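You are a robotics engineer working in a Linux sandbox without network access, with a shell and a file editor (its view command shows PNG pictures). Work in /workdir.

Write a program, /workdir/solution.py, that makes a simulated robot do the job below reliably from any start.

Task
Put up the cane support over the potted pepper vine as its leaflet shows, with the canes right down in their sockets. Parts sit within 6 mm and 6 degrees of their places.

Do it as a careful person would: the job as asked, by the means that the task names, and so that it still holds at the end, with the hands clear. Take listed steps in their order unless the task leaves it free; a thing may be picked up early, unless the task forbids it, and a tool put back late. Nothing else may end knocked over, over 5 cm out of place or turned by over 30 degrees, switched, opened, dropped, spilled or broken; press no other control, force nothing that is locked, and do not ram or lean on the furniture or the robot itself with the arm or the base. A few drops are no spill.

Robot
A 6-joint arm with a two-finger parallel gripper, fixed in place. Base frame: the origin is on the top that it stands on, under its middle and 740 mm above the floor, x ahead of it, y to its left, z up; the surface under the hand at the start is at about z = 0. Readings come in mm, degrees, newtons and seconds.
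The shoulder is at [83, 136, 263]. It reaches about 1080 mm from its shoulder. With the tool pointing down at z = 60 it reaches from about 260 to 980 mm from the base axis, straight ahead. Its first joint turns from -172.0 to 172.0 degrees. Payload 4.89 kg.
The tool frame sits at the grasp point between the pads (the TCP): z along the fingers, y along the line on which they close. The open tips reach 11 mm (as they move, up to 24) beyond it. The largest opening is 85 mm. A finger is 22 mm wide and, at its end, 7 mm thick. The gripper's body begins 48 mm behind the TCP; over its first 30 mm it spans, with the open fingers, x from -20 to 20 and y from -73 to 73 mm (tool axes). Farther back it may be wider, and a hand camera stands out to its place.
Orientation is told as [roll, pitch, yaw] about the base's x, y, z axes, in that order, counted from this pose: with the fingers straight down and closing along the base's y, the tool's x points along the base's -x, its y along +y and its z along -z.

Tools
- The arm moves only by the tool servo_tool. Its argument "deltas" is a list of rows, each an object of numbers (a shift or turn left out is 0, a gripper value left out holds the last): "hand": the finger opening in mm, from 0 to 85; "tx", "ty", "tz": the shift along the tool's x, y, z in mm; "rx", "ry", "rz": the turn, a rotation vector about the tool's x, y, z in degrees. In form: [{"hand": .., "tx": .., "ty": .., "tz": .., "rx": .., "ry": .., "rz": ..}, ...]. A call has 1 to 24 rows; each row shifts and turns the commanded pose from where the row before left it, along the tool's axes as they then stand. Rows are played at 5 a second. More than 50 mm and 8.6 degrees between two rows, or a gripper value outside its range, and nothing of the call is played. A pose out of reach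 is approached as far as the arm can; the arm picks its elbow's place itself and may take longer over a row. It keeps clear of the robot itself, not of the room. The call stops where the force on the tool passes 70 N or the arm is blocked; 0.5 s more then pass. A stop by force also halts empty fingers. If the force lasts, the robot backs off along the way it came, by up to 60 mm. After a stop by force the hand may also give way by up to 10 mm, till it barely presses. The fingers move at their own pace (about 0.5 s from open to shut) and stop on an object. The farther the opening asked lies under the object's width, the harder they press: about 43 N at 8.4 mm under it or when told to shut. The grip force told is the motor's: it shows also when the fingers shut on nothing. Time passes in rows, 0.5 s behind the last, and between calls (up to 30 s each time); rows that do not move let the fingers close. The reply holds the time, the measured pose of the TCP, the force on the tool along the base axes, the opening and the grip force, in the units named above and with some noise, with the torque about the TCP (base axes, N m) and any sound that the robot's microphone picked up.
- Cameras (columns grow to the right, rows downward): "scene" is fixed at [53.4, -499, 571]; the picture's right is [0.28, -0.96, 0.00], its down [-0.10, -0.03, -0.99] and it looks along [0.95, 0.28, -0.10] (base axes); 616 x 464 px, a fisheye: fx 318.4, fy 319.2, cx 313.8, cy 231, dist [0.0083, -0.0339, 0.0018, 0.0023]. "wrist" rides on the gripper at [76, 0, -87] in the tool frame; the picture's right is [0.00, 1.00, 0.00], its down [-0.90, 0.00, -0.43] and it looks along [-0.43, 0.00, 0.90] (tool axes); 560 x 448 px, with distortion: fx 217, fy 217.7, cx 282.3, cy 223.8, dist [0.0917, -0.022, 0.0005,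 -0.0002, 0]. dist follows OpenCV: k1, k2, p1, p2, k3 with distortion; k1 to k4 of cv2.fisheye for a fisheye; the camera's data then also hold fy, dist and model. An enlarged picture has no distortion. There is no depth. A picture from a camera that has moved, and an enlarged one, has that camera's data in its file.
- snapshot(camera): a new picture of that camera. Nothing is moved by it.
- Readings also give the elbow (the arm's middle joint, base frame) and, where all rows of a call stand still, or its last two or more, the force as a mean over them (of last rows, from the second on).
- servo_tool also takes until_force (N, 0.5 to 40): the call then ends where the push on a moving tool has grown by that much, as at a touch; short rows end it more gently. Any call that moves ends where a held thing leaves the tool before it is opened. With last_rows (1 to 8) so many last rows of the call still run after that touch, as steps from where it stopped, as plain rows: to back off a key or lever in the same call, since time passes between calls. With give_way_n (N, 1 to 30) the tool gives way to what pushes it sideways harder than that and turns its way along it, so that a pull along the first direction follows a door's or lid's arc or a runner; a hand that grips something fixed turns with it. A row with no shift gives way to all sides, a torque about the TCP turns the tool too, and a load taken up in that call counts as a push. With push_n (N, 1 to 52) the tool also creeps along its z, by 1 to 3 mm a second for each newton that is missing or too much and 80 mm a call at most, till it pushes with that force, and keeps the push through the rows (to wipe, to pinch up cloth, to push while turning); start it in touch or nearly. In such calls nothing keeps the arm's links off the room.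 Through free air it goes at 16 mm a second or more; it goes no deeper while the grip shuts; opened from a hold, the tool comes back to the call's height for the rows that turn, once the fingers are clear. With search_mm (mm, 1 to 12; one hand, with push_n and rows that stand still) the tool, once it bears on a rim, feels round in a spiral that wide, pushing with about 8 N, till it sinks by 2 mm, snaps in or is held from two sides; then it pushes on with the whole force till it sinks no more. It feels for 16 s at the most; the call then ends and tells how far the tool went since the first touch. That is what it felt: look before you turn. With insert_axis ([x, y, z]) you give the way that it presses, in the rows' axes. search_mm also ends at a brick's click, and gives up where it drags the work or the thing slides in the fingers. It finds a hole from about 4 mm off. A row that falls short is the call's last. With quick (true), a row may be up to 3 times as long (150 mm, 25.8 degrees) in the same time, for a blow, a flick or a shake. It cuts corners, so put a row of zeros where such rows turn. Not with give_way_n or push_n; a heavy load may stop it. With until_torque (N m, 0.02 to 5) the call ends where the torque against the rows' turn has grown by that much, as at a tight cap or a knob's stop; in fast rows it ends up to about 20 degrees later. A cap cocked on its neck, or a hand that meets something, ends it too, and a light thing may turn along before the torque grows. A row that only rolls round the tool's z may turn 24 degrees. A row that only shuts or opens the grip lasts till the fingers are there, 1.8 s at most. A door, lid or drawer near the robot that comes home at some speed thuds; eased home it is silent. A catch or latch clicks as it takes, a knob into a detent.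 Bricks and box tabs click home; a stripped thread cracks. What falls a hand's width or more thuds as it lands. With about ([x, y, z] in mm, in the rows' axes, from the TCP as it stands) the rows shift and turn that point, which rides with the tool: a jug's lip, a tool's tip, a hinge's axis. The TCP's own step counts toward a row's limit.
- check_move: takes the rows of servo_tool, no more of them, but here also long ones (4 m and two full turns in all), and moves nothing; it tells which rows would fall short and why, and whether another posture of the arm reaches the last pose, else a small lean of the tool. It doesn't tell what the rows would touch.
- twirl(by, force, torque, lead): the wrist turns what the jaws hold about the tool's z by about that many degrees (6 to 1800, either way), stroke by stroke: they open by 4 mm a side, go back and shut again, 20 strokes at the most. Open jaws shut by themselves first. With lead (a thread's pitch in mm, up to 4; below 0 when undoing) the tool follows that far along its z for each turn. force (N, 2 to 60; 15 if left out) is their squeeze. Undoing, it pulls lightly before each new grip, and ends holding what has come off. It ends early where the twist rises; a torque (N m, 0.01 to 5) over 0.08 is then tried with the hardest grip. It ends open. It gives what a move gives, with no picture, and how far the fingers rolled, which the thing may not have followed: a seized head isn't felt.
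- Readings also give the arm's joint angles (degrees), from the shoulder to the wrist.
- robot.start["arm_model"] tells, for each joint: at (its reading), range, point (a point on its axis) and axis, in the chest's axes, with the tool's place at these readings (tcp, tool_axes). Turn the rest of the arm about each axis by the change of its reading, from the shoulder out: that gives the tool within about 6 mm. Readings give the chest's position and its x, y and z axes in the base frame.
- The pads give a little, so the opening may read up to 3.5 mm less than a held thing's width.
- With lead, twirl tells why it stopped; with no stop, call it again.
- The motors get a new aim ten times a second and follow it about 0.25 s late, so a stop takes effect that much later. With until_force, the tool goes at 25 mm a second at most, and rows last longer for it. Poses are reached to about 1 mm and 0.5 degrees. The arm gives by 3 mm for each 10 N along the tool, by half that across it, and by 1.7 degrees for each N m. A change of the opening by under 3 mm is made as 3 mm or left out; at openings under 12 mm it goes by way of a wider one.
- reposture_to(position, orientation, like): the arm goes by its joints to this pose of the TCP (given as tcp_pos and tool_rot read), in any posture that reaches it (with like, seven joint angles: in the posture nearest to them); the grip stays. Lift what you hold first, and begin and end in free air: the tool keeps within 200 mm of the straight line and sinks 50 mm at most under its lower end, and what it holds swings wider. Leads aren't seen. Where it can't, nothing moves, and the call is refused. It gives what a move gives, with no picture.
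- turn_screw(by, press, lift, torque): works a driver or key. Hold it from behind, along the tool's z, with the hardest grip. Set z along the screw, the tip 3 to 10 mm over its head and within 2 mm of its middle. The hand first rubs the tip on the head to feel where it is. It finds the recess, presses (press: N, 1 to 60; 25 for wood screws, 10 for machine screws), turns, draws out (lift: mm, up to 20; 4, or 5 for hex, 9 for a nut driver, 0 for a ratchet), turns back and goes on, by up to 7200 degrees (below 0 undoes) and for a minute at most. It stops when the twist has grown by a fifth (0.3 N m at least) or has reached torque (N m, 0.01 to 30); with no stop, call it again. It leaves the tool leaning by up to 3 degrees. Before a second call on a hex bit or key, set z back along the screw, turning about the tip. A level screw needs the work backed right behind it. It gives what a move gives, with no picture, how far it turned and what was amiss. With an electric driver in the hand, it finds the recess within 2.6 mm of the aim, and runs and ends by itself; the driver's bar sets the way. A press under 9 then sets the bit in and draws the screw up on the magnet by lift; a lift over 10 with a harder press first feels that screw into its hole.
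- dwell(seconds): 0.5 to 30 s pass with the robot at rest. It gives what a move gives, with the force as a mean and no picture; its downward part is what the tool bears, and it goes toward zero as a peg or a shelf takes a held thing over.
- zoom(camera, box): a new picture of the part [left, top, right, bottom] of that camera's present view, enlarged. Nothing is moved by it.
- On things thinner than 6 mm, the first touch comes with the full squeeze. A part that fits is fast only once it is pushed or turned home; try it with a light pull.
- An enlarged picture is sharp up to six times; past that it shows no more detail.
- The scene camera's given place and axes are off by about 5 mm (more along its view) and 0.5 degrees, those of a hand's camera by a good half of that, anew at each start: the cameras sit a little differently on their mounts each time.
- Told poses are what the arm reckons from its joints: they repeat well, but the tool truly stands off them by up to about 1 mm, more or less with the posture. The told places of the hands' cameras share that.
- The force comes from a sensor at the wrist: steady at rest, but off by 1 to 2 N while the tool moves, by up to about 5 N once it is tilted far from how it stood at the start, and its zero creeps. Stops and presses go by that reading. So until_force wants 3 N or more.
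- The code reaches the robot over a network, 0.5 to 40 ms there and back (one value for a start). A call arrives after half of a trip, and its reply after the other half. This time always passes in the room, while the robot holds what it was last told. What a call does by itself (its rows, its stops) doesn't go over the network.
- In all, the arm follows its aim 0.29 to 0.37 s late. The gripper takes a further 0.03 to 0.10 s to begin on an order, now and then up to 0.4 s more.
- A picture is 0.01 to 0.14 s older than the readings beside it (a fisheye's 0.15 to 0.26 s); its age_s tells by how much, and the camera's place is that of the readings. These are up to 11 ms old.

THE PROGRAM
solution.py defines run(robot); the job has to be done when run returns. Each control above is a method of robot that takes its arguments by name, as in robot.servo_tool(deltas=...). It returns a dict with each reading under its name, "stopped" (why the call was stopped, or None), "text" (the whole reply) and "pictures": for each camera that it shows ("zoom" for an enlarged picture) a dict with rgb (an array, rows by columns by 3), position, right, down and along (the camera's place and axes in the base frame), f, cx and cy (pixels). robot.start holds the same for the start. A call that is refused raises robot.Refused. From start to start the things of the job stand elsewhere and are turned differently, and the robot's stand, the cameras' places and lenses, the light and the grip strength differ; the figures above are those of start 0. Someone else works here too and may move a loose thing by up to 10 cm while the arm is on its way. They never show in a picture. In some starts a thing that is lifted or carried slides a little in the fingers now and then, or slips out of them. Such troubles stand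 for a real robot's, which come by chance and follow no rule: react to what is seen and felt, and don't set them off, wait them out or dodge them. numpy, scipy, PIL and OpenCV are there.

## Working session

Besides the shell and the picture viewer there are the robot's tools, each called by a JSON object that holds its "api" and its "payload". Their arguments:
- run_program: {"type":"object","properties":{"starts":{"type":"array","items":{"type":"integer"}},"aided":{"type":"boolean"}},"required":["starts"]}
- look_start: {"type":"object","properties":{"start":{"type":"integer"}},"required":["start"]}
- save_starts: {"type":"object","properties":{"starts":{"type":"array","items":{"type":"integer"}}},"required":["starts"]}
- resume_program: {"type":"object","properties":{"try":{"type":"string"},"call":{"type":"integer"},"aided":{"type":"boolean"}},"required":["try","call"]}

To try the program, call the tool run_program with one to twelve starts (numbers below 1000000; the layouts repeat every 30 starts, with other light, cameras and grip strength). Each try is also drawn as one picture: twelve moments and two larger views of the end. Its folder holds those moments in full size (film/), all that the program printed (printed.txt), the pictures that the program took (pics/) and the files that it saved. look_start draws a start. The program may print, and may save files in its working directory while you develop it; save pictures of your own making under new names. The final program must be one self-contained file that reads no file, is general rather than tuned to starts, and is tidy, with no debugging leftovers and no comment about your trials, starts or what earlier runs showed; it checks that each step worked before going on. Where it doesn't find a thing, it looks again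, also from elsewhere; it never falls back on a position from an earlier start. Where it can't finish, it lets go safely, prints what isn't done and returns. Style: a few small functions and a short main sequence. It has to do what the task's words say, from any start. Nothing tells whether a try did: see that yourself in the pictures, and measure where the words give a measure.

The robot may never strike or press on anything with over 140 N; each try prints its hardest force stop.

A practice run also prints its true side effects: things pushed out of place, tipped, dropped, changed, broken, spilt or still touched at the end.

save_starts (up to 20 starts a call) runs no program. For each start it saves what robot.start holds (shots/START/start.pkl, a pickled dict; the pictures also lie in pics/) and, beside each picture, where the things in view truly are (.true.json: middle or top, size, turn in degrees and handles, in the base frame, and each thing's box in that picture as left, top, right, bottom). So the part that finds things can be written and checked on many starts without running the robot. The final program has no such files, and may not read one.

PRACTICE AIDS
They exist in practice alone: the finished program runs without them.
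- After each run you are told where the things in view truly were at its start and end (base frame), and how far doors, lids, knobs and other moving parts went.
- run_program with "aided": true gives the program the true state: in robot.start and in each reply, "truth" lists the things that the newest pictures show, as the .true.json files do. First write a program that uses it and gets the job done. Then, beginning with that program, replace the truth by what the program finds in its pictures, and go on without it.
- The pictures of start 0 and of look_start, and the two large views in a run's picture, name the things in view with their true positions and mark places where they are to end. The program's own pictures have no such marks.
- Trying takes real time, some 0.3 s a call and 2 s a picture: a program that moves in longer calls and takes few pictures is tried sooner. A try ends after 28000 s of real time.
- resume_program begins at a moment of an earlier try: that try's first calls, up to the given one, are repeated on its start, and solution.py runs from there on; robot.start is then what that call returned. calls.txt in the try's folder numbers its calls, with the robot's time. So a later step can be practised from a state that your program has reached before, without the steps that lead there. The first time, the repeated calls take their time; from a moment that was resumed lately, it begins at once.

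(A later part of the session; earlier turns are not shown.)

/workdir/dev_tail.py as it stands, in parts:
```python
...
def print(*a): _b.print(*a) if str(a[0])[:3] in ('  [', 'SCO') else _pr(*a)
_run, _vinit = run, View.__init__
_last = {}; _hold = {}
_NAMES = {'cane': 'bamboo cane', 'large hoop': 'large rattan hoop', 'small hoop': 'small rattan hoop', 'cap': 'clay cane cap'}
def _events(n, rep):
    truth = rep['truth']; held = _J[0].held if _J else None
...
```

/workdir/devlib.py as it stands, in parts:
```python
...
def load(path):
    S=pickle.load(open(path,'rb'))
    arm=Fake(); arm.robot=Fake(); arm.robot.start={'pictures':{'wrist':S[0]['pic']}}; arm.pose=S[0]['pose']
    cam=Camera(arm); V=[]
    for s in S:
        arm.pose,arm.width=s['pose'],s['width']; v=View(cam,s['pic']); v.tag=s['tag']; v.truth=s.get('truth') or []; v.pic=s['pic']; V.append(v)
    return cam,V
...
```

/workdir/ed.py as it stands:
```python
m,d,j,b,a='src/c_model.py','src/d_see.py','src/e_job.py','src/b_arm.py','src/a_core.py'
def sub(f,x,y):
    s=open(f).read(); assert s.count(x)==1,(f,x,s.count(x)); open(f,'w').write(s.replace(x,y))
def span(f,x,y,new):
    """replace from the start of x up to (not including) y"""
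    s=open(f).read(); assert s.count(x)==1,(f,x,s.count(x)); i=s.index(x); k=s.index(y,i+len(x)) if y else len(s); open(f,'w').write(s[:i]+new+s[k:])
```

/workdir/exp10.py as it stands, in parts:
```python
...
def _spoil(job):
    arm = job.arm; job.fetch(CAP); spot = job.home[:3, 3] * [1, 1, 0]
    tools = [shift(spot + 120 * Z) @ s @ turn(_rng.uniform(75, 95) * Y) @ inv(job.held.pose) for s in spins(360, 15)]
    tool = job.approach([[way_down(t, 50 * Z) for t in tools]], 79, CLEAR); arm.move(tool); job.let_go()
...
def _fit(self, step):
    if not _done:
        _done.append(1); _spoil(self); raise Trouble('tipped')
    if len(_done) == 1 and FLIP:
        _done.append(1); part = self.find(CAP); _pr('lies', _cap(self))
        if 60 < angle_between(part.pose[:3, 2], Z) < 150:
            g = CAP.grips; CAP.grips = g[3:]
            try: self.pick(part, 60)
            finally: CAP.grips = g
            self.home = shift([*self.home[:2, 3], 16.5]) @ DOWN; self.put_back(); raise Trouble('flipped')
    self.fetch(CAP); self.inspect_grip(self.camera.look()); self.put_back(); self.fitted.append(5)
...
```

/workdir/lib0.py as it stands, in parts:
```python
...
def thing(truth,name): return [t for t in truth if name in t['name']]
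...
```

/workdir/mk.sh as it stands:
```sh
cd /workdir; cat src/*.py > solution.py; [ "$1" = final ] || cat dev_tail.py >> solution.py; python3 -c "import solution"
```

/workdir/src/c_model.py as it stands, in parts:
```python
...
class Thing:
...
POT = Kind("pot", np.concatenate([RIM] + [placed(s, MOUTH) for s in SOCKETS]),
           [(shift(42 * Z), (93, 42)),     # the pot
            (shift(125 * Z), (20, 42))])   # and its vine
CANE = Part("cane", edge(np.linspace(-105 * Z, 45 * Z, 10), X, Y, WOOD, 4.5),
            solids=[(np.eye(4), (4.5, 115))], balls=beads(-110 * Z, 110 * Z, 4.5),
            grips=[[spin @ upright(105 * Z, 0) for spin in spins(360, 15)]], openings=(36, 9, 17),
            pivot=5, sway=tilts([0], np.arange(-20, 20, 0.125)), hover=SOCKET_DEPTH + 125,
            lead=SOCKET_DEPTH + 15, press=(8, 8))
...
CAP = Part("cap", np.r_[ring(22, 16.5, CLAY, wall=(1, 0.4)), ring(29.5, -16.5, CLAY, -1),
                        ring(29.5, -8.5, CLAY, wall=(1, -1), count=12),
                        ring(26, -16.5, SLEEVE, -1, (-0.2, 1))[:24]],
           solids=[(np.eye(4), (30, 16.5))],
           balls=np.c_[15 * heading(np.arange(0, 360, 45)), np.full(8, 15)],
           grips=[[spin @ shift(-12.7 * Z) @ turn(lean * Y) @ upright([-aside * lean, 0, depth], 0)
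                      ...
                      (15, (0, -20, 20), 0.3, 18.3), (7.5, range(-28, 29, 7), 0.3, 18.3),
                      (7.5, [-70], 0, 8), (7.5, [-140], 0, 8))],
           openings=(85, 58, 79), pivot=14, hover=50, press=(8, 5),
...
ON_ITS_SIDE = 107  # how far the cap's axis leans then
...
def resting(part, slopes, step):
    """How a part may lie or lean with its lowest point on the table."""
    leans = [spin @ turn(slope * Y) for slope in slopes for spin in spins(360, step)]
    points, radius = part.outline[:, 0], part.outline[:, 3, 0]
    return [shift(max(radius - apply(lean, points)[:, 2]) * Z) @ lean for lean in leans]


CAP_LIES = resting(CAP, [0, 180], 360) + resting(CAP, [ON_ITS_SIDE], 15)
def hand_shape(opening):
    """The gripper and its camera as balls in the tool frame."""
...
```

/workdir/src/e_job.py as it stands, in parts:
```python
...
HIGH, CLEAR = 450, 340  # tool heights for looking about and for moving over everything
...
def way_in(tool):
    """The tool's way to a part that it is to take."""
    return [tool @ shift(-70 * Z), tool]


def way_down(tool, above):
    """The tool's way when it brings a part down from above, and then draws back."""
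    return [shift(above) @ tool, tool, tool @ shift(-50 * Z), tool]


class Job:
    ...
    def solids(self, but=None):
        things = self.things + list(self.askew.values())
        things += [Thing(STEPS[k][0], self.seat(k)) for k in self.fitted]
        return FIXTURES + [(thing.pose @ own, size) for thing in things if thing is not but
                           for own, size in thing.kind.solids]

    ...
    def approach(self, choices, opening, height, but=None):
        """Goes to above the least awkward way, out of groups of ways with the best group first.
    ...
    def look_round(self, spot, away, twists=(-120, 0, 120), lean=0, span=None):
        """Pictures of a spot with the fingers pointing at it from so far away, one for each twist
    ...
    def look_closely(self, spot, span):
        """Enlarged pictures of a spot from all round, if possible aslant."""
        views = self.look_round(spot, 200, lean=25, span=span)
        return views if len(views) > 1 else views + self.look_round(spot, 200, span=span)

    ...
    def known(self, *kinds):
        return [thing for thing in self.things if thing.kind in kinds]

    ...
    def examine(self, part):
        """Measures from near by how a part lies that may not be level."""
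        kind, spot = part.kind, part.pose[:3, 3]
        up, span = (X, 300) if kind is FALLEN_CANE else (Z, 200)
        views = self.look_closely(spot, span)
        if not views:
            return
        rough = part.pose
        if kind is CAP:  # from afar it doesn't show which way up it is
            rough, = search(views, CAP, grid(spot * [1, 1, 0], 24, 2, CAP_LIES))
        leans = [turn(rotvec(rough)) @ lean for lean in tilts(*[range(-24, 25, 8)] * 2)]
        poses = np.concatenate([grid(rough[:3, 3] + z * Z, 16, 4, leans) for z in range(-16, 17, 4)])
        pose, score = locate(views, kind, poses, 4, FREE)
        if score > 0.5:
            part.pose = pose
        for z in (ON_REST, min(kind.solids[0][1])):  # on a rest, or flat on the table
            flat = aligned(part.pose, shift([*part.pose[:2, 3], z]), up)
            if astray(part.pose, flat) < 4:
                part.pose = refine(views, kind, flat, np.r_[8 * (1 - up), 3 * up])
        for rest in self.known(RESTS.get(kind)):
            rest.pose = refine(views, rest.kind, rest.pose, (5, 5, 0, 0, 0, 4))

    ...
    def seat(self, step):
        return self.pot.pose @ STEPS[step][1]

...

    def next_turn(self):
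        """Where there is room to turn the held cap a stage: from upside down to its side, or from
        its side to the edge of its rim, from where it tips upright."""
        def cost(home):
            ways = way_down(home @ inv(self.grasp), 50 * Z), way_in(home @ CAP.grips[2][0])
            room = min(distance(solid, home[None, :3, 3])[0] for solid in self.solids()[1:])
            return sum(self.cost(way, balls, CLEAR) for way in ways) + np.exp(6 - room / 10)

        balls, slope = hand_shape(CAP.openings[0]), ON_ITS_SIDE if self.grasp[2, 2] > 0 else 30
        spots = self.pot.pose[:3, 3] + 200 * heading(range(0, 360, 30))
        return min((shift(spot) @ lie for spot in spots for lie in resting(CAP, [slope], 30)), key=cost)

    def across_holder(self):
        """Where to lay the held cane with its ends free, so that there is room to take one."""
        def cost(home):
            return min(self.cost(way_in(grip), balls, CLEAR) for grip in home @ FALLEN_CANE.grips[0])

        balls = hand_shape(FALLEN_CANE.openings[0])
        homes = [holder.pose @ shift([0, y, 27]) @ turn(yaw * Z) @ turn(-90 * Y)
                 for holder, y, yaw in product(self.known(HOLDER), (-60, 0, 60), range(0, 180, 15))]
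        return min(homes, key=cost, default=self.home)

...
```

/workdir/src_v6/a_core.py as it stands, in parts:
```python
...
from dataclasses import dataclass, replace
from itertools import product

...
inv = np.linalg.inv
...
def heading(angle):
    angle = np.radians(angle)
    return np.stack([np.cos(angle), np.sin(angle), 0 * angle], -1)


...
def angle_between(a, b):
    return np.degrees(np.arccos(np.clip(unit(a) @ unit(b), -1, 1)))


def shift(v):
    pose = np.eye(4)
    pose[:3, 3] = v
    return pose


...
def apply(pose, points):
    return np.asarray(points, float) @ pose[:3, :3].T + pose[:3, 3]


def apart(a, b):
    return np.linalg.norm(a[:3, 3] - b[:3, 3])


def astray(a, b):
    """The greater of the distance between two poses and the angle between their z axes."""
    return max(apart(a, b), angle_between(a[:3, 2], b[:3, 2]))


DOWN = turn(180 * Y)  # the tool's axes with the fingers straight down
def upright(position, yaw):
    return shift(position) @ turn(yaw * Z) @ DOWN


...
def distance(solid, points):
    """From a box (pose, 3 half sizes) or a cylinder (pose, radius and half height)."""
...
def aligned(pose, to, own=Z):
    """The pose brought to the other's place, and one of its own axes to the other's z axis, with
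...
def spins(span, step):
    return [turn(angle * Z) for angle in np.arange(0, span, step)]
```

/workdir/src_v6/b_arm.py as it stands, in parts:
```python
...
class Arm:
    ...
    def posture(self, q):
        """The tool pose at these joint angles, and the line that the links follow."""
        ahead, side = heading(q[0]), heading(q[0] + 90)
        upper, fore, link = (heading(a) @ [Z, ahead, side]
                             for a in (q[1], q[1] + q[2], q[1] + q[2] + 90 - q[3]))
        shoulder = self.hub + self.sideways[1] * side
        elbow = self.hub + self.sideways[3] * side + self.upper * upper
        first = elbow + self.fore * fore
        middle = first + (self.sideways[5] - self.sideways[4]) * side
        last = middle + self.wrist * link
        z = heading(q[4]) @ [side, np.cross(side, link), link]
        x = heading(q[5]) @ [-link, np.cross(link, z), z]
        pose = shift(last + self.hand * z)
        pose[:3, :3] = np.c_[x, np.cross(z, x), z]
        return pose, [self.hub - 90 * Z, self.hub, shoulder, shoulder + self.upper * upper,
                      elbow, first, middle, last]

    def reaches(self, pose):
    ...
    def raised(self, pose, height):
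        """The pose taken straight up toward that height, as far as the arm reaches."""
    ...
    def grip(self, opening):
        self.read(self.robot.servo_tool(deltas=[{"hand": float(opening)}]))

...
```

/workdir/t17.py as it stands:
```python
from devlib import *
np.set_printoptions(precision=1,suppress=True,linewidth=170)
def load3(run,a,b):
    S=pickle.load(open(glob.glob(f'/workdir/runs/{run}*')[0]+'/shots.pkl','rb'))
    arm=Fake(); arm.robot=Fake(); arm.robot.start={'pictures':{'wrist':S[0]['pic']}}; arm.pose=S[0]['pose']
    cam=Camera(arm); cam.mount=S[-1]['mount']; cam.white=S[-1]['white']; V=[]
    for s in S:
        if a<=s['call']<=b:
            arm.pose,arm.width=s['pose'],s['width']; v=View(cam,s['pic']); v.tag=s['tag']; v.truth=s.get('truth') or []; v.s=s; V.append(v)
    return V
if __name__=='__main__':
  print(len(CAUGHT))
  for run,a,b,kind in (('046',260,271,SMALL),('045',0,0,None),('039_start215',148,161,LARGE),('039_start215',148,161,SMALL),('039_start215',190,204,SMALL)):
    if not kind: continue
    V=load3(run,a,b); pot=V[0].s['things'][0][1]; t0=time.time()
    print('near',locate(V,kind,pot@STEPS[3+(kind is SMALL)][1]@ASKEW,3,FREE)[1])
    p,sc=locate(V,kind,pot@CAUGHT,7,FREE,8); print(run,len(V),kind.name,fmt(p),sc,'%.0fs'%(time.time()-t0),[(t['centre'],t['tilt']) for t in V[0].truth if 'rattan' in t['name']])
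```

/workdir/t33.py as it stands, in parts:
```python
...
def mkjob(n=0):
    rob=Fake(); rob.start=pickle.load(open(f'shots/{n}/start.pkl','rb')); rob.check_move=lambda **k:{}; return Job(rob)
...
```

View /workdir/runs/067_start336/film.png

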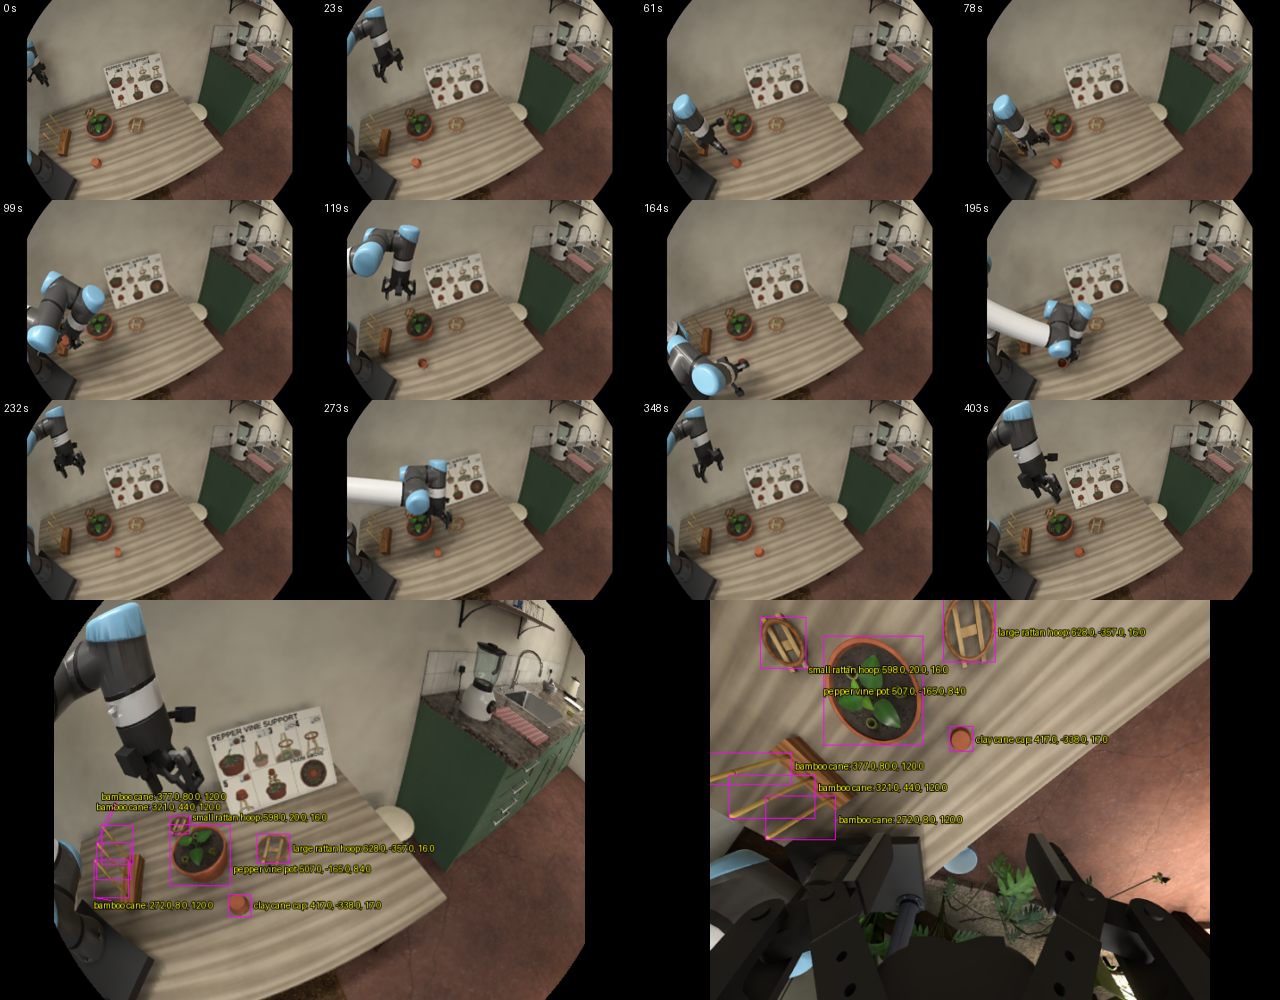

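```bash
cd /workdir && cat > e23.py <<'E'
from ed import *
sub(b,'''        return pose, [self.hub - 90 * Z, self.hub, shoulder, shoulder + self.upper * upper,
                      elbow, first, middle, last]
''','''        return pose, [self.hub - 90 * Z, self.hub, shoulder + 25 * side, shoulder,
                      shoulder + self.upper * upper, elbow, first, middle, last]
''')
sub(m,'''                      (7.5, [-70], 0, 8), (7.5, [-140], 0, 8))],''','''                      (7.5, [-70], 0, 8), (7.5, [-140], 0, 8), (7.5, (-95, -115, -170), 0, 12))],''')
span(j,'''    def next_turn(self):''','''    def across_holder''','''    def next_turn(self):
        """Where there is room to turn the held cap as far as its grip allows: from upside down to
        its side, or from its side to the edge of its rim, from where it tips upright."""
        def cost(home):
            ways = way_down(home @ inv(self.grasp), 50 * Z), way_in(home @ next_grip)
            room = min(distance(solid, home[None, :3, 3])[0] for solid in self.solids()[1:])
            return sum(self.cost(way, balls, CLEAR) for way in ways) + np.exp(6 - room / 10)

        lean = angle_between(self.grasp[:3, 2], -Z)
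        slope = 30 if lean < 90 else ON_ITS_SIDE if lean < 160 else 180
        balls, next_grip = hand_shape(CAP.openings[0]), CAP.grips[2 + (slope == 180)][0]
        on_table = [np.eye(4), self.home, self.home] + [thing.pose for thing in self.things]
        spots = [(a + b)[:3, 3] * [0.5, 0.5, 0] for a, b in combinations(on_table, 2)]
        lies = resting(CAP, [slope], 30)
        return min((shift(spot) @ lie for spot in spots for lie in lies), key=cost)

''')
sub(a,'from itertools import product','from itertools import combinations, product')
sub(j,'''            if astray(part.pose, flat) < 4:''','''            if astray(part.pose, flat) < (8 if kind is CAP else 4):''')
E
python3 e23.py; sh mk.sh
cat > t42.py <<'E'
from t33 import *
from multiprocessing import Pool
LAY=pickle.load(open('layouts.pkl','rb'))
def one(n):
    job=mkjob(n%30); arm=job.arm; job.things=[Thing(KINDS[k],p) for k,p in LAY[n%30] if k in ('pot','holder','leaflet') or 'rest' in k]; job.pot=job.known(POT)[0]; job.fitted=[0,1,2,3,4]
    def mvv(*c,**k): arm.aim=arm.pose=c[-1]
    arm.move=mvv; arm.width=85; t0=time.time(); rng=np.random.default_rng(n)
    cap=[p for k,p in LAY[n%30] if k=='cap'][0]
    while 1:
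        spot=cap[:3,3]*[1,1,0]+[*rng.normal(0,60,2),0]
        if min(distance(s,(spot+20*Z)[None])[0] for s in job.solids()[1:])>27: break
    pose=shift(spot)@CAP_LIES[1 if n%3 else rng.integers(2,26)]; out=[n,'r%.0f'%apart(shift(spot),job.pot.pose)]
    try:
        for stage in range(5):
            job.held=None
            tool=job.approach([[way_in(pose@g) for g in G] for G in CAP.grips],85,CLEAR); grip=inv(pose)@tool
            out+=['|%.0f'%angle_between(grip[:3,2],-Z)]
            job.grasp=aligned(DOWN,inv(grip)); job.held=Thing(CAP,job.grasp); job.home=pose
            if job.grasp[2,2]<-.7: break
            home=job.next_turn()
            tool=job.approach([[way_down(home@s@inv(job.grasp),50*Z) for s in spins(360,15)]],79,CLEAR)
            out+=['room%.0f y%.0f'%(min(distance(s,home[None,:3,3])[0] for s in job.solids()[1:]),np.degrees(np.arcsin(tool[2,1])))]
            pose=home if home[2,2]<.5 else shift([*home[:2,3],16.5])
    except NoRoom: out.append('NOROOM')
    return out+['%.0fs'%(time.time()-t0)]
with Pool(2) as P:
    for o in P.map(one,range(30)): print(*o)
E
python3 t42.py; cat >> t43.py <<'E'
    print([sum(np.isfinite(job.cost(way_in(part.pose@g),hand_shape(85),CLEAR)) for g in G) for G in CAP.grips])
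E
python3 t43.py | tail -1
```

```text
0 r180 |70 room135 y0 |0 4s
1 r272 |140 room179 y0 |70 room179 y0 |0 9s
2 r186 |140 room150 y0 |70 room150 y0 |0 10s
3 r227 |70 room134 y0 |0 4s
4 r223 |140 room130 y0 |70 room130 y-0 |0 9s
5 r181 |140 room88 y0 |70 room141 y-0 |20 8s
6 r148 |115 room101 y0 |70 room101 y0 |0 10s
7 r173 |140 room71 y0 |70 room71 y0 |0 9s
8 r154 |140 room46 y0 |70 room69 y-0 |20 5s
9 r212 |70 room94 y-0 |20 5s
10 r123 |140 room72 y-14 |70 room79 y-0 |0 11s
11 r169 |140 room74 y0 |70 room74 y-0 |0 10s
12 r284 |70 room191 y0 |0 6s
13 r279 |140 room53 y0 |70 room61 y-0 |20 6s
14 r130 |140 room134 y0 |70 room111 y-0 |0 9s
15 r165 |140 room109 y0 |70 room109 y0 |0 13s
16 r125 |140 room119 y-0 |70 room119 y0 |0 9s
17 r246 |140 room93 y0 |70 room94 y-0 |0 10s
18 r140 |70 room101 y0 |20 3s
19 r197 |140 room105 y0 |70 room105 y-0 |0 10s
20 r278 |140 room185 y0 |70 room185 y-0 |0 13s
21 r258 |140 room106 y-0 |70 room114 y-0 |0 9s
22 r418 |140 room162 y-0 |70 room162 y-0 |0 13s
23 r249 |140 room146 y0 |70 room146 y0 |20 10s
24 r259 |140 room118 y0 |70 room118 y-0 |0 8s
25 r174 |140 room91 y0 |70 room91 y-0 |0 8s
26 r359 |140 room155 y0 |70 room155 y0 |0 14s
27 r310 |70 room106 y-0 |0 6s
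28 r296 |140 room147 y0 |70 room116 y-0 |0 14s
29 r235 |140 room142 y0 |70 room142 y0 |0 11s
[np.int64(0), np.int64(0), np.int64(0), np.int64(0), np.int64(3)]
```

```bash
cd /workdir && cat > t45.py <<'E'
from t33 import *
from multiprocessing import Pool
LAY=pickle.load(open('layouts.pkl','rb'))
def one(arg):
    n,ang=arg
    job=mkjob(n); arm=job.arm; job.things=[Thing(KINDS[k],p.copy()) for k,p in LAY[n]]; job.pot=job.known(POT)[0]
    if ang is not None:
        job.pot.pose[:3,3]+=100*heading(ang); c=(job.pot.pose[:3,3]+20*Z)[None]
        if min(distance(s,c)[0] for s in job.solids(job.pot)[1:])<75: return None
    def mvv(*c,**k): arm.aim=arm.pose=c[-1]
    arm.move=mvv; arm.width=85; job.camera.look=lambda *a:1; out=[]
    P=job.pot.pose
    try:
        for step in range(3):
            part=min(job.known(CANE),key=lambda t:apart(t.pose,P)); job.held=None; arm.width=85
            tool=job.approach([[way_in(part.pose@g) for g in CANE.grips[0]]],36,CLEAR,part); mvv(shift(60*Z)@tool)
            job.things.remove(part); job.held=Thing(CANE,aligned(DOWN,inv(tool)@part.pose)); seat=job.seat(step); arm.width=9
            tools=[seat@s@inv(job.held.pose) for s in spins(360,5)]; tools=[t for t in tools if angle_between(t[:3,1],-seat[:3,1])<28]
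            tool=job.approach([[way_down(t,CANE.hover*seat[:3,2]) for t in tools]],17,CLEAR+165)
            job.held=None; job.fitted.append(step); mvv(arm.raised(tool,CLEAR)); arm.width=85
            out.append(len(job.look_closely(apply(P,150*Z),260))); out.append(len(job.look_round(P[:3,3],HIGH)))
    except NoRoom: out.append('NOROOM')
    return n,ang,out
jobs=[(n,a) for n in (6,7,11) for a in [None,*range(0,360,30)]]+[(n,a) for n in range(30) if n not in (6,7,11) for a in (None,0,90,180,270)]
with Pool(2) as Pl:
    R=[o for o in Pl.map(one,jobs) if o]
print(len(R)); 
for o in R:
    if 'NOROOM' in o[2] or min(o[2][::2])<2 or min(o[2][1::2])<2: print(o)
E
time python3 t45.py
```

```text
96
real	2m14.505s
user	4m18.948s
sys	0m0.316s
```

```bash
cd /workdir && sed -i 's/_rng.uniform(75, 95)/_rng.uniform(68, 92)/; s/CAP.grips = g\[3:\]/CAP.grips = g[3:4]/; s/^FLIP = .*/FLIP = False/' exp10.py && sh mk.sh && cat exp10.py >> solution.py && python3 -c "import solution"
```

```text
(no output)
```

{"api": "run_program", "payload": {"starts": [331,336,337,341,344,358], "aided": true}}

```text
start 331: the program ran to its end; ended at 409 s after 231 calls; force stops 0; side effects: none; picture: runs/068_start331/film.png
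truly, at the start (base frame, mm): pepper vine pot middle [329.0, -287.0, 84.0], turned -179.0 degrees; bamboo cane middle [609.0, -123.0, 120.0], turned 178.0 degrees; bamboo cane middle [606.0, -188.0, 120.0], turned 178.0 degrees; bamboo cane middle [604.0, -253.0, 120.0], turned 178.0 degrees; large rattan hoop middle [148.0, -274.0, 16.0], turned -151.0 degrees; small rattan hoop middle [354.0, -478.0, 16.0], turned 151.0 degrees; clay cane cap middle [378.0, -74.0, 17.0], turned -138.0 degrees; cane holder middle [607.0, -188.0, 23.0], turned 178.0 degrees
truly, at the end (base frame, mm): pepper vine pot middle [329.0, -287.0, 84.0], turned -179.0 degrees; bamboo cane middle [609.0, -123.0, 120.0], turned 178.0 degrees; bamboo cane middle [606.0, -188.0, 120.0], turned 178.0 degrees; bamboo cane middle [604.0, -253.0, 120.0], turned 178.0 degrees; large rattan hoop middle [148.0, -274.0, 16.0], turned -151.0 degrees; small rattan hoop middle [354.0, -478.0, 16.0], turned 151.0 degrees; clay cane cap middle [448.0, -103.0, 17.0], turned 77.0 degrees
  [39] EXAM true z 17.0 tilt 0 rough [-0.  1. -0.] err [-0.9  0.4 -0.5] tilt 0
  [69] Trouble: tipped.
  [94] EXAM true z 17.0 tilt 180 rough [ 3.  7. -0.] err [ 0.2 -0.6 -0.1] tilt 180
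  [145] EXAM true z 26.0 tilt 106 rough [  3.  14. -10.] err [-0.2 -0.6  0.7] tilt 105
  [146] CHECK s; no clear posture reaches the last pose from here; it does with the tool turned by [7.0, 10.0, 9.0] degrees about the base axes)
  [147] CHECK s; no clear posture reaches the last pose from here; it does with the tool turned by [7.0, 10.0, 9.0] degrees about the base axes)
  [204] EXAM true z 17.0 tilt 0 rough [ 0.  1. -0.] err [-0.4  0.5 -0.5] tilt 0
  [231] The cane support is up.
  [231] END ([448.0, -103.0, 17.0], 0)

start 336: the program ran to its end; ended at 574 s after 323 calls; force stops 0; side effects: none; picture: runs/068_start336/film.png
truly, at the start (base frame, mm): pepper vine pot middle [507.0, -165.0, 84.0], turned -49.0 degrees; bamboo cane middle [246.0, 21.0, 120.0], turned -63.0 degrees; bamboo cane middle [304.0, 50.0, 120.0], turned -63.0 degrees; bamboo cane middle [362.0, 80.0, 120.0], turned -63.0 degrees; large rattan hoop middle [628.0, -357.0, 16.0], turned -77.0 degrees; small rattan hoop middle [598.0, 20.0, 16.0], turned -76.0 degrees; clay cane cap middle [300.0, -241.0, 17.0], turned 162.0 degrees; cane holder middle [304.0, 50.0, 23.0], turned -63.0 degrees; small hoop rest middle [598.0, 20.0, 6.0], turned -76.0 degrees
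truly, at the end (base frame, mm): pepper vine pot middle [475.0, -118.0, 84.0], turned -49.0 degrees; bamboo cane middle [258.0, 22.0, 120.0], turned -54.0 degrees; bamboo cane middle [311.0, 53.0, 120.0], turned -63.0 degrees; bamboo cane middle [370.0, 83.0, 120.0], turned -63.0 degrees; large rattan hoop middle [628.0, -357.0, 16.0], turned -77.0 degrees; small rattan hoop middle [598.0, 20.0, 16.0], turned -76.0 degrees; clay cane cap middle [243.0, -155.0, 17.0], turned 157.0 degrees
  [20] EVENT pepper vine pot [ 507. -165.   84.] -> [ 475. -118.   84.] yaw -49.0 -49.0 tilt 0
  [30] Trouble: the pictures of the pot don't agree.
  [63] EXAM true z 17.0 tilt 0 rough [-1. -1. -0.] err [7.1 0.3 3.6] tilt 33
  [77] INHAND cap [-2.  0.  6.] -> [-4.  0. 14.] z 75.0 tilt 1 w 54.2
  [85] Trouble: tipped.
  [105] EXAM true z 17.0 tilt 180 rough [-6. -7. -0.] err [-0.9 -0.5 -0.2] tilt 180
  [154] EXAM true z 26.0 tilt 106 rough [  4. -12. -10.] err [-0.5 -0.5  0.1] tilt 106
  [198] EXAM true z 17.0 tilt 0 rough [-1. -2. -0.] err [11.5 -5.4 10.7] tilt 36
  [220] Trouble: the fingers missed the cap.
  [240] EXAM true z 17.0 tilt 0 rough [-1. -1. -0.] err [12.4 -4.1 13.4] tilt 34
  [254] Trouble: the fingers missed the cap.
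  [274] EXAM true z 17.0 tilt 0 rough [-1. -2. -0.] err [12.7 -5.1 13.4] tilt 34
  [288] Trouble: the fingers missed the cap.
  [308] EXAM true z 17.0 tilt 0 rough [-1. -1. -0.] err [13.2 -3.2 12.7] tilt 34
  [322] Trouble: the fingers missed the cap.
  [323] Not in place: cap.
  [323] END ([243.0, -155.0, 17.0], 0)

start 337: the program ran to its end; ended at 460 s after 254 calls; force stops 0; side effects: none; picture: runs/068_start337/film.png
truly, at the start (base frame, mm): pepper vine pot middle [591.0, -101.0, 84.0], turned -49.0 degrees; bamboo cane middle [322.0, -35.0, 120.0], turned -30.0 degrees; bamboo cane middle [354.0, 21.0, 120.0], turned -30.0 degrees; bamboo cane middle [387.0, 77.0, 120.0], turned -30.0 degrees; large rattan hoop middle [688.0, -298.0, 16.0], turned -43.0 degrees; small rattan hoop middle [544.0, 81.0, 16.0], turned -63.0 degrees; clay cane cap middle [432.0, -185.0, 17.0], turned -55.0 degrees; small hoop rest middle [544.0, 81.0, 6.0], turned -63.0 degrees; cane holder middle [354.0, 21.0, 23.0], turned -30.0 degrees
truly, at the end (base frame, mm): pepper vine pot middle [591.0, -101.0, 84.0], turned -49.0 degrees; bamboo cane middle [322.0, -35.0, 120.0], turned -30.0 degrees; bamboo cane middle [354.0, 21.0, 120.0], turned -30.0 degrees; bamboo cane middle [387.0, 77.0, 120.0], turned -30.0 degrees; large rattan hoop middle [688.0, -298.0, 16.0], turned -43.0 degrees; small rattan hoop middle [544.0, 81.0, 16.0], turned -63.0 degrees; clay cane cap middle [357.0, -205.0, 17.0], turned 170.0 degrees
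  [43] EXAM true z 17.0 tilt 0 rough [-1.  0. -0.] err [ 0.1  0.3 -0.5] tilt 0
  [65] Trouble: tipped.
  [90] EXAM true z 17.0 tilt 180 rough [-9. -3. -0.] err [-0.3 -0.2 -0.1] tilt 179
  [97] STOP row 6 (row 6: the arm would meet the robot's body; short by 5.0 mm and [316.8, -215.1, 95.0] 85.1
  [97] Trouble: a move fell short (row 6 (row 6: the arm would meet the robot's body).
  [122] EXAM true z 17.0 tilt 180 rough [-10.  -4.  -0.] err [-0.2 -0.3 -0.3] tilt 179
  [123] CHECK 4 (row 23: the arm would meet the robot's body; short by 9.0 mm and 0.0 degrees; another posture of the arm reaches the last pose)
  [124] CHECK 4 (row 23: the arm would meet the robot's body; short by 9.0 mm and 0.0 degrees; another posture of the arm reaches the last pose)
  [177] EXAM true z 26.0 tilt 106 rough [-18.  -8. -10.] err [-0.3 -0.3  0.6] tilt 106
  [227] EXAM true z 17.0 tilt 0 rough [-1.  0. -0.] err [-0.2  0.2 -0.5] tilt 0
  [254] The cane support is up.
  [254] END ([357.0, -205.0, 17.0], 0)

start 341: the program ran to its end; ended at 401 s after 229 calls; force stops 0; side effects: none; picture: runs/068_start341/film.png
truly, at the start (base frame, mm): pepper vine pot middle [360.0, -474.0, 84.0], turned -89.0 degrees; bamboo cane middle [159.0, -263.0, 120.0], turned -99.0 degrees; bamboo cane middle [223.0, -274.0, 120.0], turned -99.0 degrees; bamboo cane middle [287.0, -284.0, 120.0], turned -99.0 degrees; large rattan hoop middle [268.0, -698.0, 16.0], turned -123.0 degrees; small rattan hoop middle [425.0, -326.0, 16.0], turned -92.0 degrees; clay cane cap middle [190.0, -567.0, 17.0], turned -84.0 degrees; small hoop rest middle [425.0, -326.0, 6.0], turned -92.0 degrees; cane holder middle [223.0, -273.0, 23.0], turned -99.0 degrees; large hoop rest middle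 [268.0, -698.0, 6.0], turned -123.0 degrees
truly, at the end (base frame, mm): pepper vine pot middle [360.0, -474.0, 84.0], turned -89.0 degrees; bamboo cane middle [159.0, -263.0, 120.0], turned -99.0 degrees; bamboo cane middle [223.0, -274.0, 120.0], turned -99.0 degrees; bamboo cane middle [287.0, -284.0, 120.0], turned -99.0 degrees; large rattan hoop middle [268.0, -698.0, 16.0], turned -123.0 degrees; small rattan hoop middle [425.0, -326.0, 16.0], turned -92.0 degrees; clay cane cap middle [156.0, -461.0, 17.0], turned -161.0 degrees
  [41] EXAM true z 17.0 tilt 0 rough [ 0. -1. -0.] err [ 0.4 -0.5 -0.5] tilt 0
  [70] Trouble: tipped.
  [99] EXAM true z 17.0 tilt 180 rough [-6. -7. -0.] err [ 0.  -1.1 -0.4] tilt 180
  [152] EXAM true z 26.0 tilt 106 rough [ -7.  -7. -10.] err [ 0.5 -0.4  0.5] tilt 106
  [169] GRIPFIT cap err [-7. -0. 10.] tilt err 2
  [202] EXAM true z 17.0 tilt 0 rough [-0. -1. -0.] err [ 0.3 -1.2 -0.5] tilt 0
  [229] The cane support is up.
  [229] END ([156.0, -461.0, 17.0], 0)

start 344: the program ran to its end; ended at 465 s after 262 calls; force stops 0; side effects: none; picture: runs/068_start344/film.png
truly, at the start (base frame, mm): pepper vine pot middle [372.0, -347.0, 84.0], turned -178.0 degrees; bamboo cane middle [646.0, -183.0, 120.0], turned -167.0 degrees; bamboo cane middle [661.0, -246.0, 120.0], turned -167.0 degrees; bamboo cane middle [676.0, -309.0, 120.0], turned -167.0 degrees; large rattan hoop middle [175.0, -331.0, 16.0], turned 168.0 degrees; small rattan hoop middle [529.0, -430.0, 16.0], turned 174.0 degrees; clay cane cap middle [315.0, -161.0, 17.0], turned 7.0 degrees; pepper vine support leaflet middle [100.0, -582.0, 133.0], turned -179.0 degrees; large hoop rest middle [175.0, -331.0, 6.0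], turned 168.0 degrees
truly, at the end (base frame, mm): pepper vine pot middle [372.0, -347.0, 84.0], turned -178.0 degrees; bamboo cane middle [646.0, -183.0, 120.0], turned -167.0 degrees; bamboo cane middle [661.0, -246.0, 120.0], turned -167.0 degrees; bamboo cane middle [676.0, -309.0, 120.0], turned -167.0 degrees; large rattan hoop middle [175.0, -331.0, 16.0], turned 168.0 degrees; small rattan hoop middle [529.0, -430.0, 16.0], turned 174.0 degrees; clay cane cap middle [282.0, -28.0, 17.0], turned 79.0 degrees
  [39] EXAM true z 17.0 tilt 0 rough [ 0.  1. -0.] err [ 0.2  0.8 -0.5] tilt 0
  [53] INHAND cap [ 0. -0.  6.] -> [ 1. -0. 28.] z 54.0 tilt 6 w 49.3
  [61] Trouble: tipped.
  [86] EXAM true z 17.0 tilt 180 rough [-3.  6. -0.] err [ 0.2  0.  -0.1] tilt 180
  [136] EXAM true z 26.0 tilt 106 rough [ -3.   8. -10.] err [0.4 1.  0.8] tilt 106
  [187] EXAM true z 17.0 tilt 0 rough [ 0.  1. -0.] err [ 0.2  0.6 -0.5] tilt 0
  [210] INHAND cap [-2.  0.  6.] -> [-21. -12.  63.] z 17.0 tilt 0 w 0.0
  [210] STOP stopped in row 5: the held thing left the tool; the commanded pose is  [276.4, -17.9, 83.1] 0.0
  [210] Trouble: a move fell short (stopped in row 5: the held thing left the tool).
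  [235] EXAM true z 17.0 tilt 0 rough [-0.  2. -0.] err [ 0.2  0.7 -0.5] tilt 0
  [257] STOP row 13 (row 13: the arm would meet the robot's body; short by 4.0 mm a [281.3, -27.5, 26.0] 58.9
  [262] The cane support is up.
  [262] END ([282.0, -28.0, 17.0], 0)

start 358: the program ran to its end; ended at 102 s after 65 calls; force stops 0; side effects: none; picture: runs/068_start358/film.png
truly, at the start (base frame, mm): pepper vine pot middle [420.0, -352.0, 84.0], turned -169.0 degrees; bamboo cane middle [706.0, -163.0, 120.0], turned 166.0 degrees; bamboo cane middle [690.0, -226.0, 120.0], turned 166.0 degrees; bamboo cane middle [674.0, -289.0, 120.0], turned 166.0 degrees; large rattan hoop middle [228.0, -281.0, 16.0], turned -173.0 degrees; small rattan hoop middle [601.0, -431.0, 16.0], turned -180.0 degrees; clay cane cap middle [698.0, -455.0, 17.0], turned 40.0 degrees; pepper vine support leaflet middle [192.0, -580.0, 133.0], turned 178.0 degrees; large hoop rest middle [228.0, -281.0, 6.0], turned -173.0 degrees; small hoop rest middle [601.0, -431.0, 6.0], turned -180.0 degrees
truly, at the end (base frame, mm): pepper vine pot middle [420.0, -352.0, 84.0], turned -169.0 degrees; bamboo cane middle [706.0, -163.0, 120.0], turned 166.0 degrees; bamboo cane middle [690.0, -226.0, 120.0], turned 166.0 degrees; bamboo cane middle [674.0, -289.0, 120.0], turned 166.0 degrees; large rattan hoop middle [228.0, -281.0, 16.0], turned -173.0 degrees; small rattan hoop middle [601.0, -431.0, 16.0], turned -180.0 degrees; clay cane cap middle [698.0, -455.0, 17.0], turned 40.0 degrees
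  [37] EXAM true z 17.0 tilt 0 rough [-0. -1. -0.] err [-0.3  0.3 -0.5] tilt 0
  [51] Trouble: there is no room for the hand.
  [65] The cane support is up.
  [65] END ([698.0, -455.0, 17.0], 0)
```

```bash
cd /workdir; ls; wc -l src/*.py; cat mk.sh; ls runs | tail -20
```

```text
ch_t.py
core_t.py
dev_survey.py
dev_tail.py
dev_tail_v5.py
devlib.py
e1.py
e10.py
e11.py
e12.py
e13.py
e14.py
e15.py
e16.py
e17.py
e18.py
e19.py
e2.py
e20.py
e21.py
e22.py
e23.py
e3.py
e4.py
e5.py
e6.py
e7.py
e8.py
e9.py
ed.py
endm.py
exp1.py
exp10.py
exp2.py
exp3.py
exp4.py
exp5.py
exp6.py
exp7.py
exp8.py
exp9.py
final_v1.py
fitlib.py
gv.py
layouts.pkl
lean.py
lg.py
lib0.py
meas1.py
meas2.py
mk.sh
mk_rel.sh
mont.py
ortho_t.py
pics
runs
sh.py
shots
solution.py
src
src_v1
src_v2
src_v3
src_v4
src_v5
src_v6
start0
sv.py
sv2.py
t1.py
t10.py
t11.py
t12.py
t13.py
t14.py
t15.py
t16.py
t17.py
t18.py
t19.py
t2.py
t20.py
t21.py
t22.py
t23.py
t24.py
t25.py
t26.py
t27.py
t28.py
t29.py
t3.py
t30.py
t31.py
t32.py
t33.py
t34.py
t35.py
t36.py
t37.py
t38.py
t39.py
t4.py
t40.py
t41.py
t42.py
t43.py
t44.py
t45.py
t5.py
t6.py
t7.py
t8.py
t9.py
tips.pkl
tr.py
  119 src/a_core.py
  135 src/b_arm.py
  165 src/c_model.py
  186 src/d_see.py
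  523 src/e_job.py
 1128 total
cd /workdir; cat src/*.py > solution.py; [ "$1" = final ] || cat dev_tail.py >> solution.py; python3 -c "import solution"
065_start3029
066_start300
066_start301
066_start303
066_start306
066_start309
066_start311
066_start314
066_start322
067_start330
067_start331
067_start333
067_start336
067_start339
068_start331
068_start336
068_start337
068_start341
068_start344
068_start358
```

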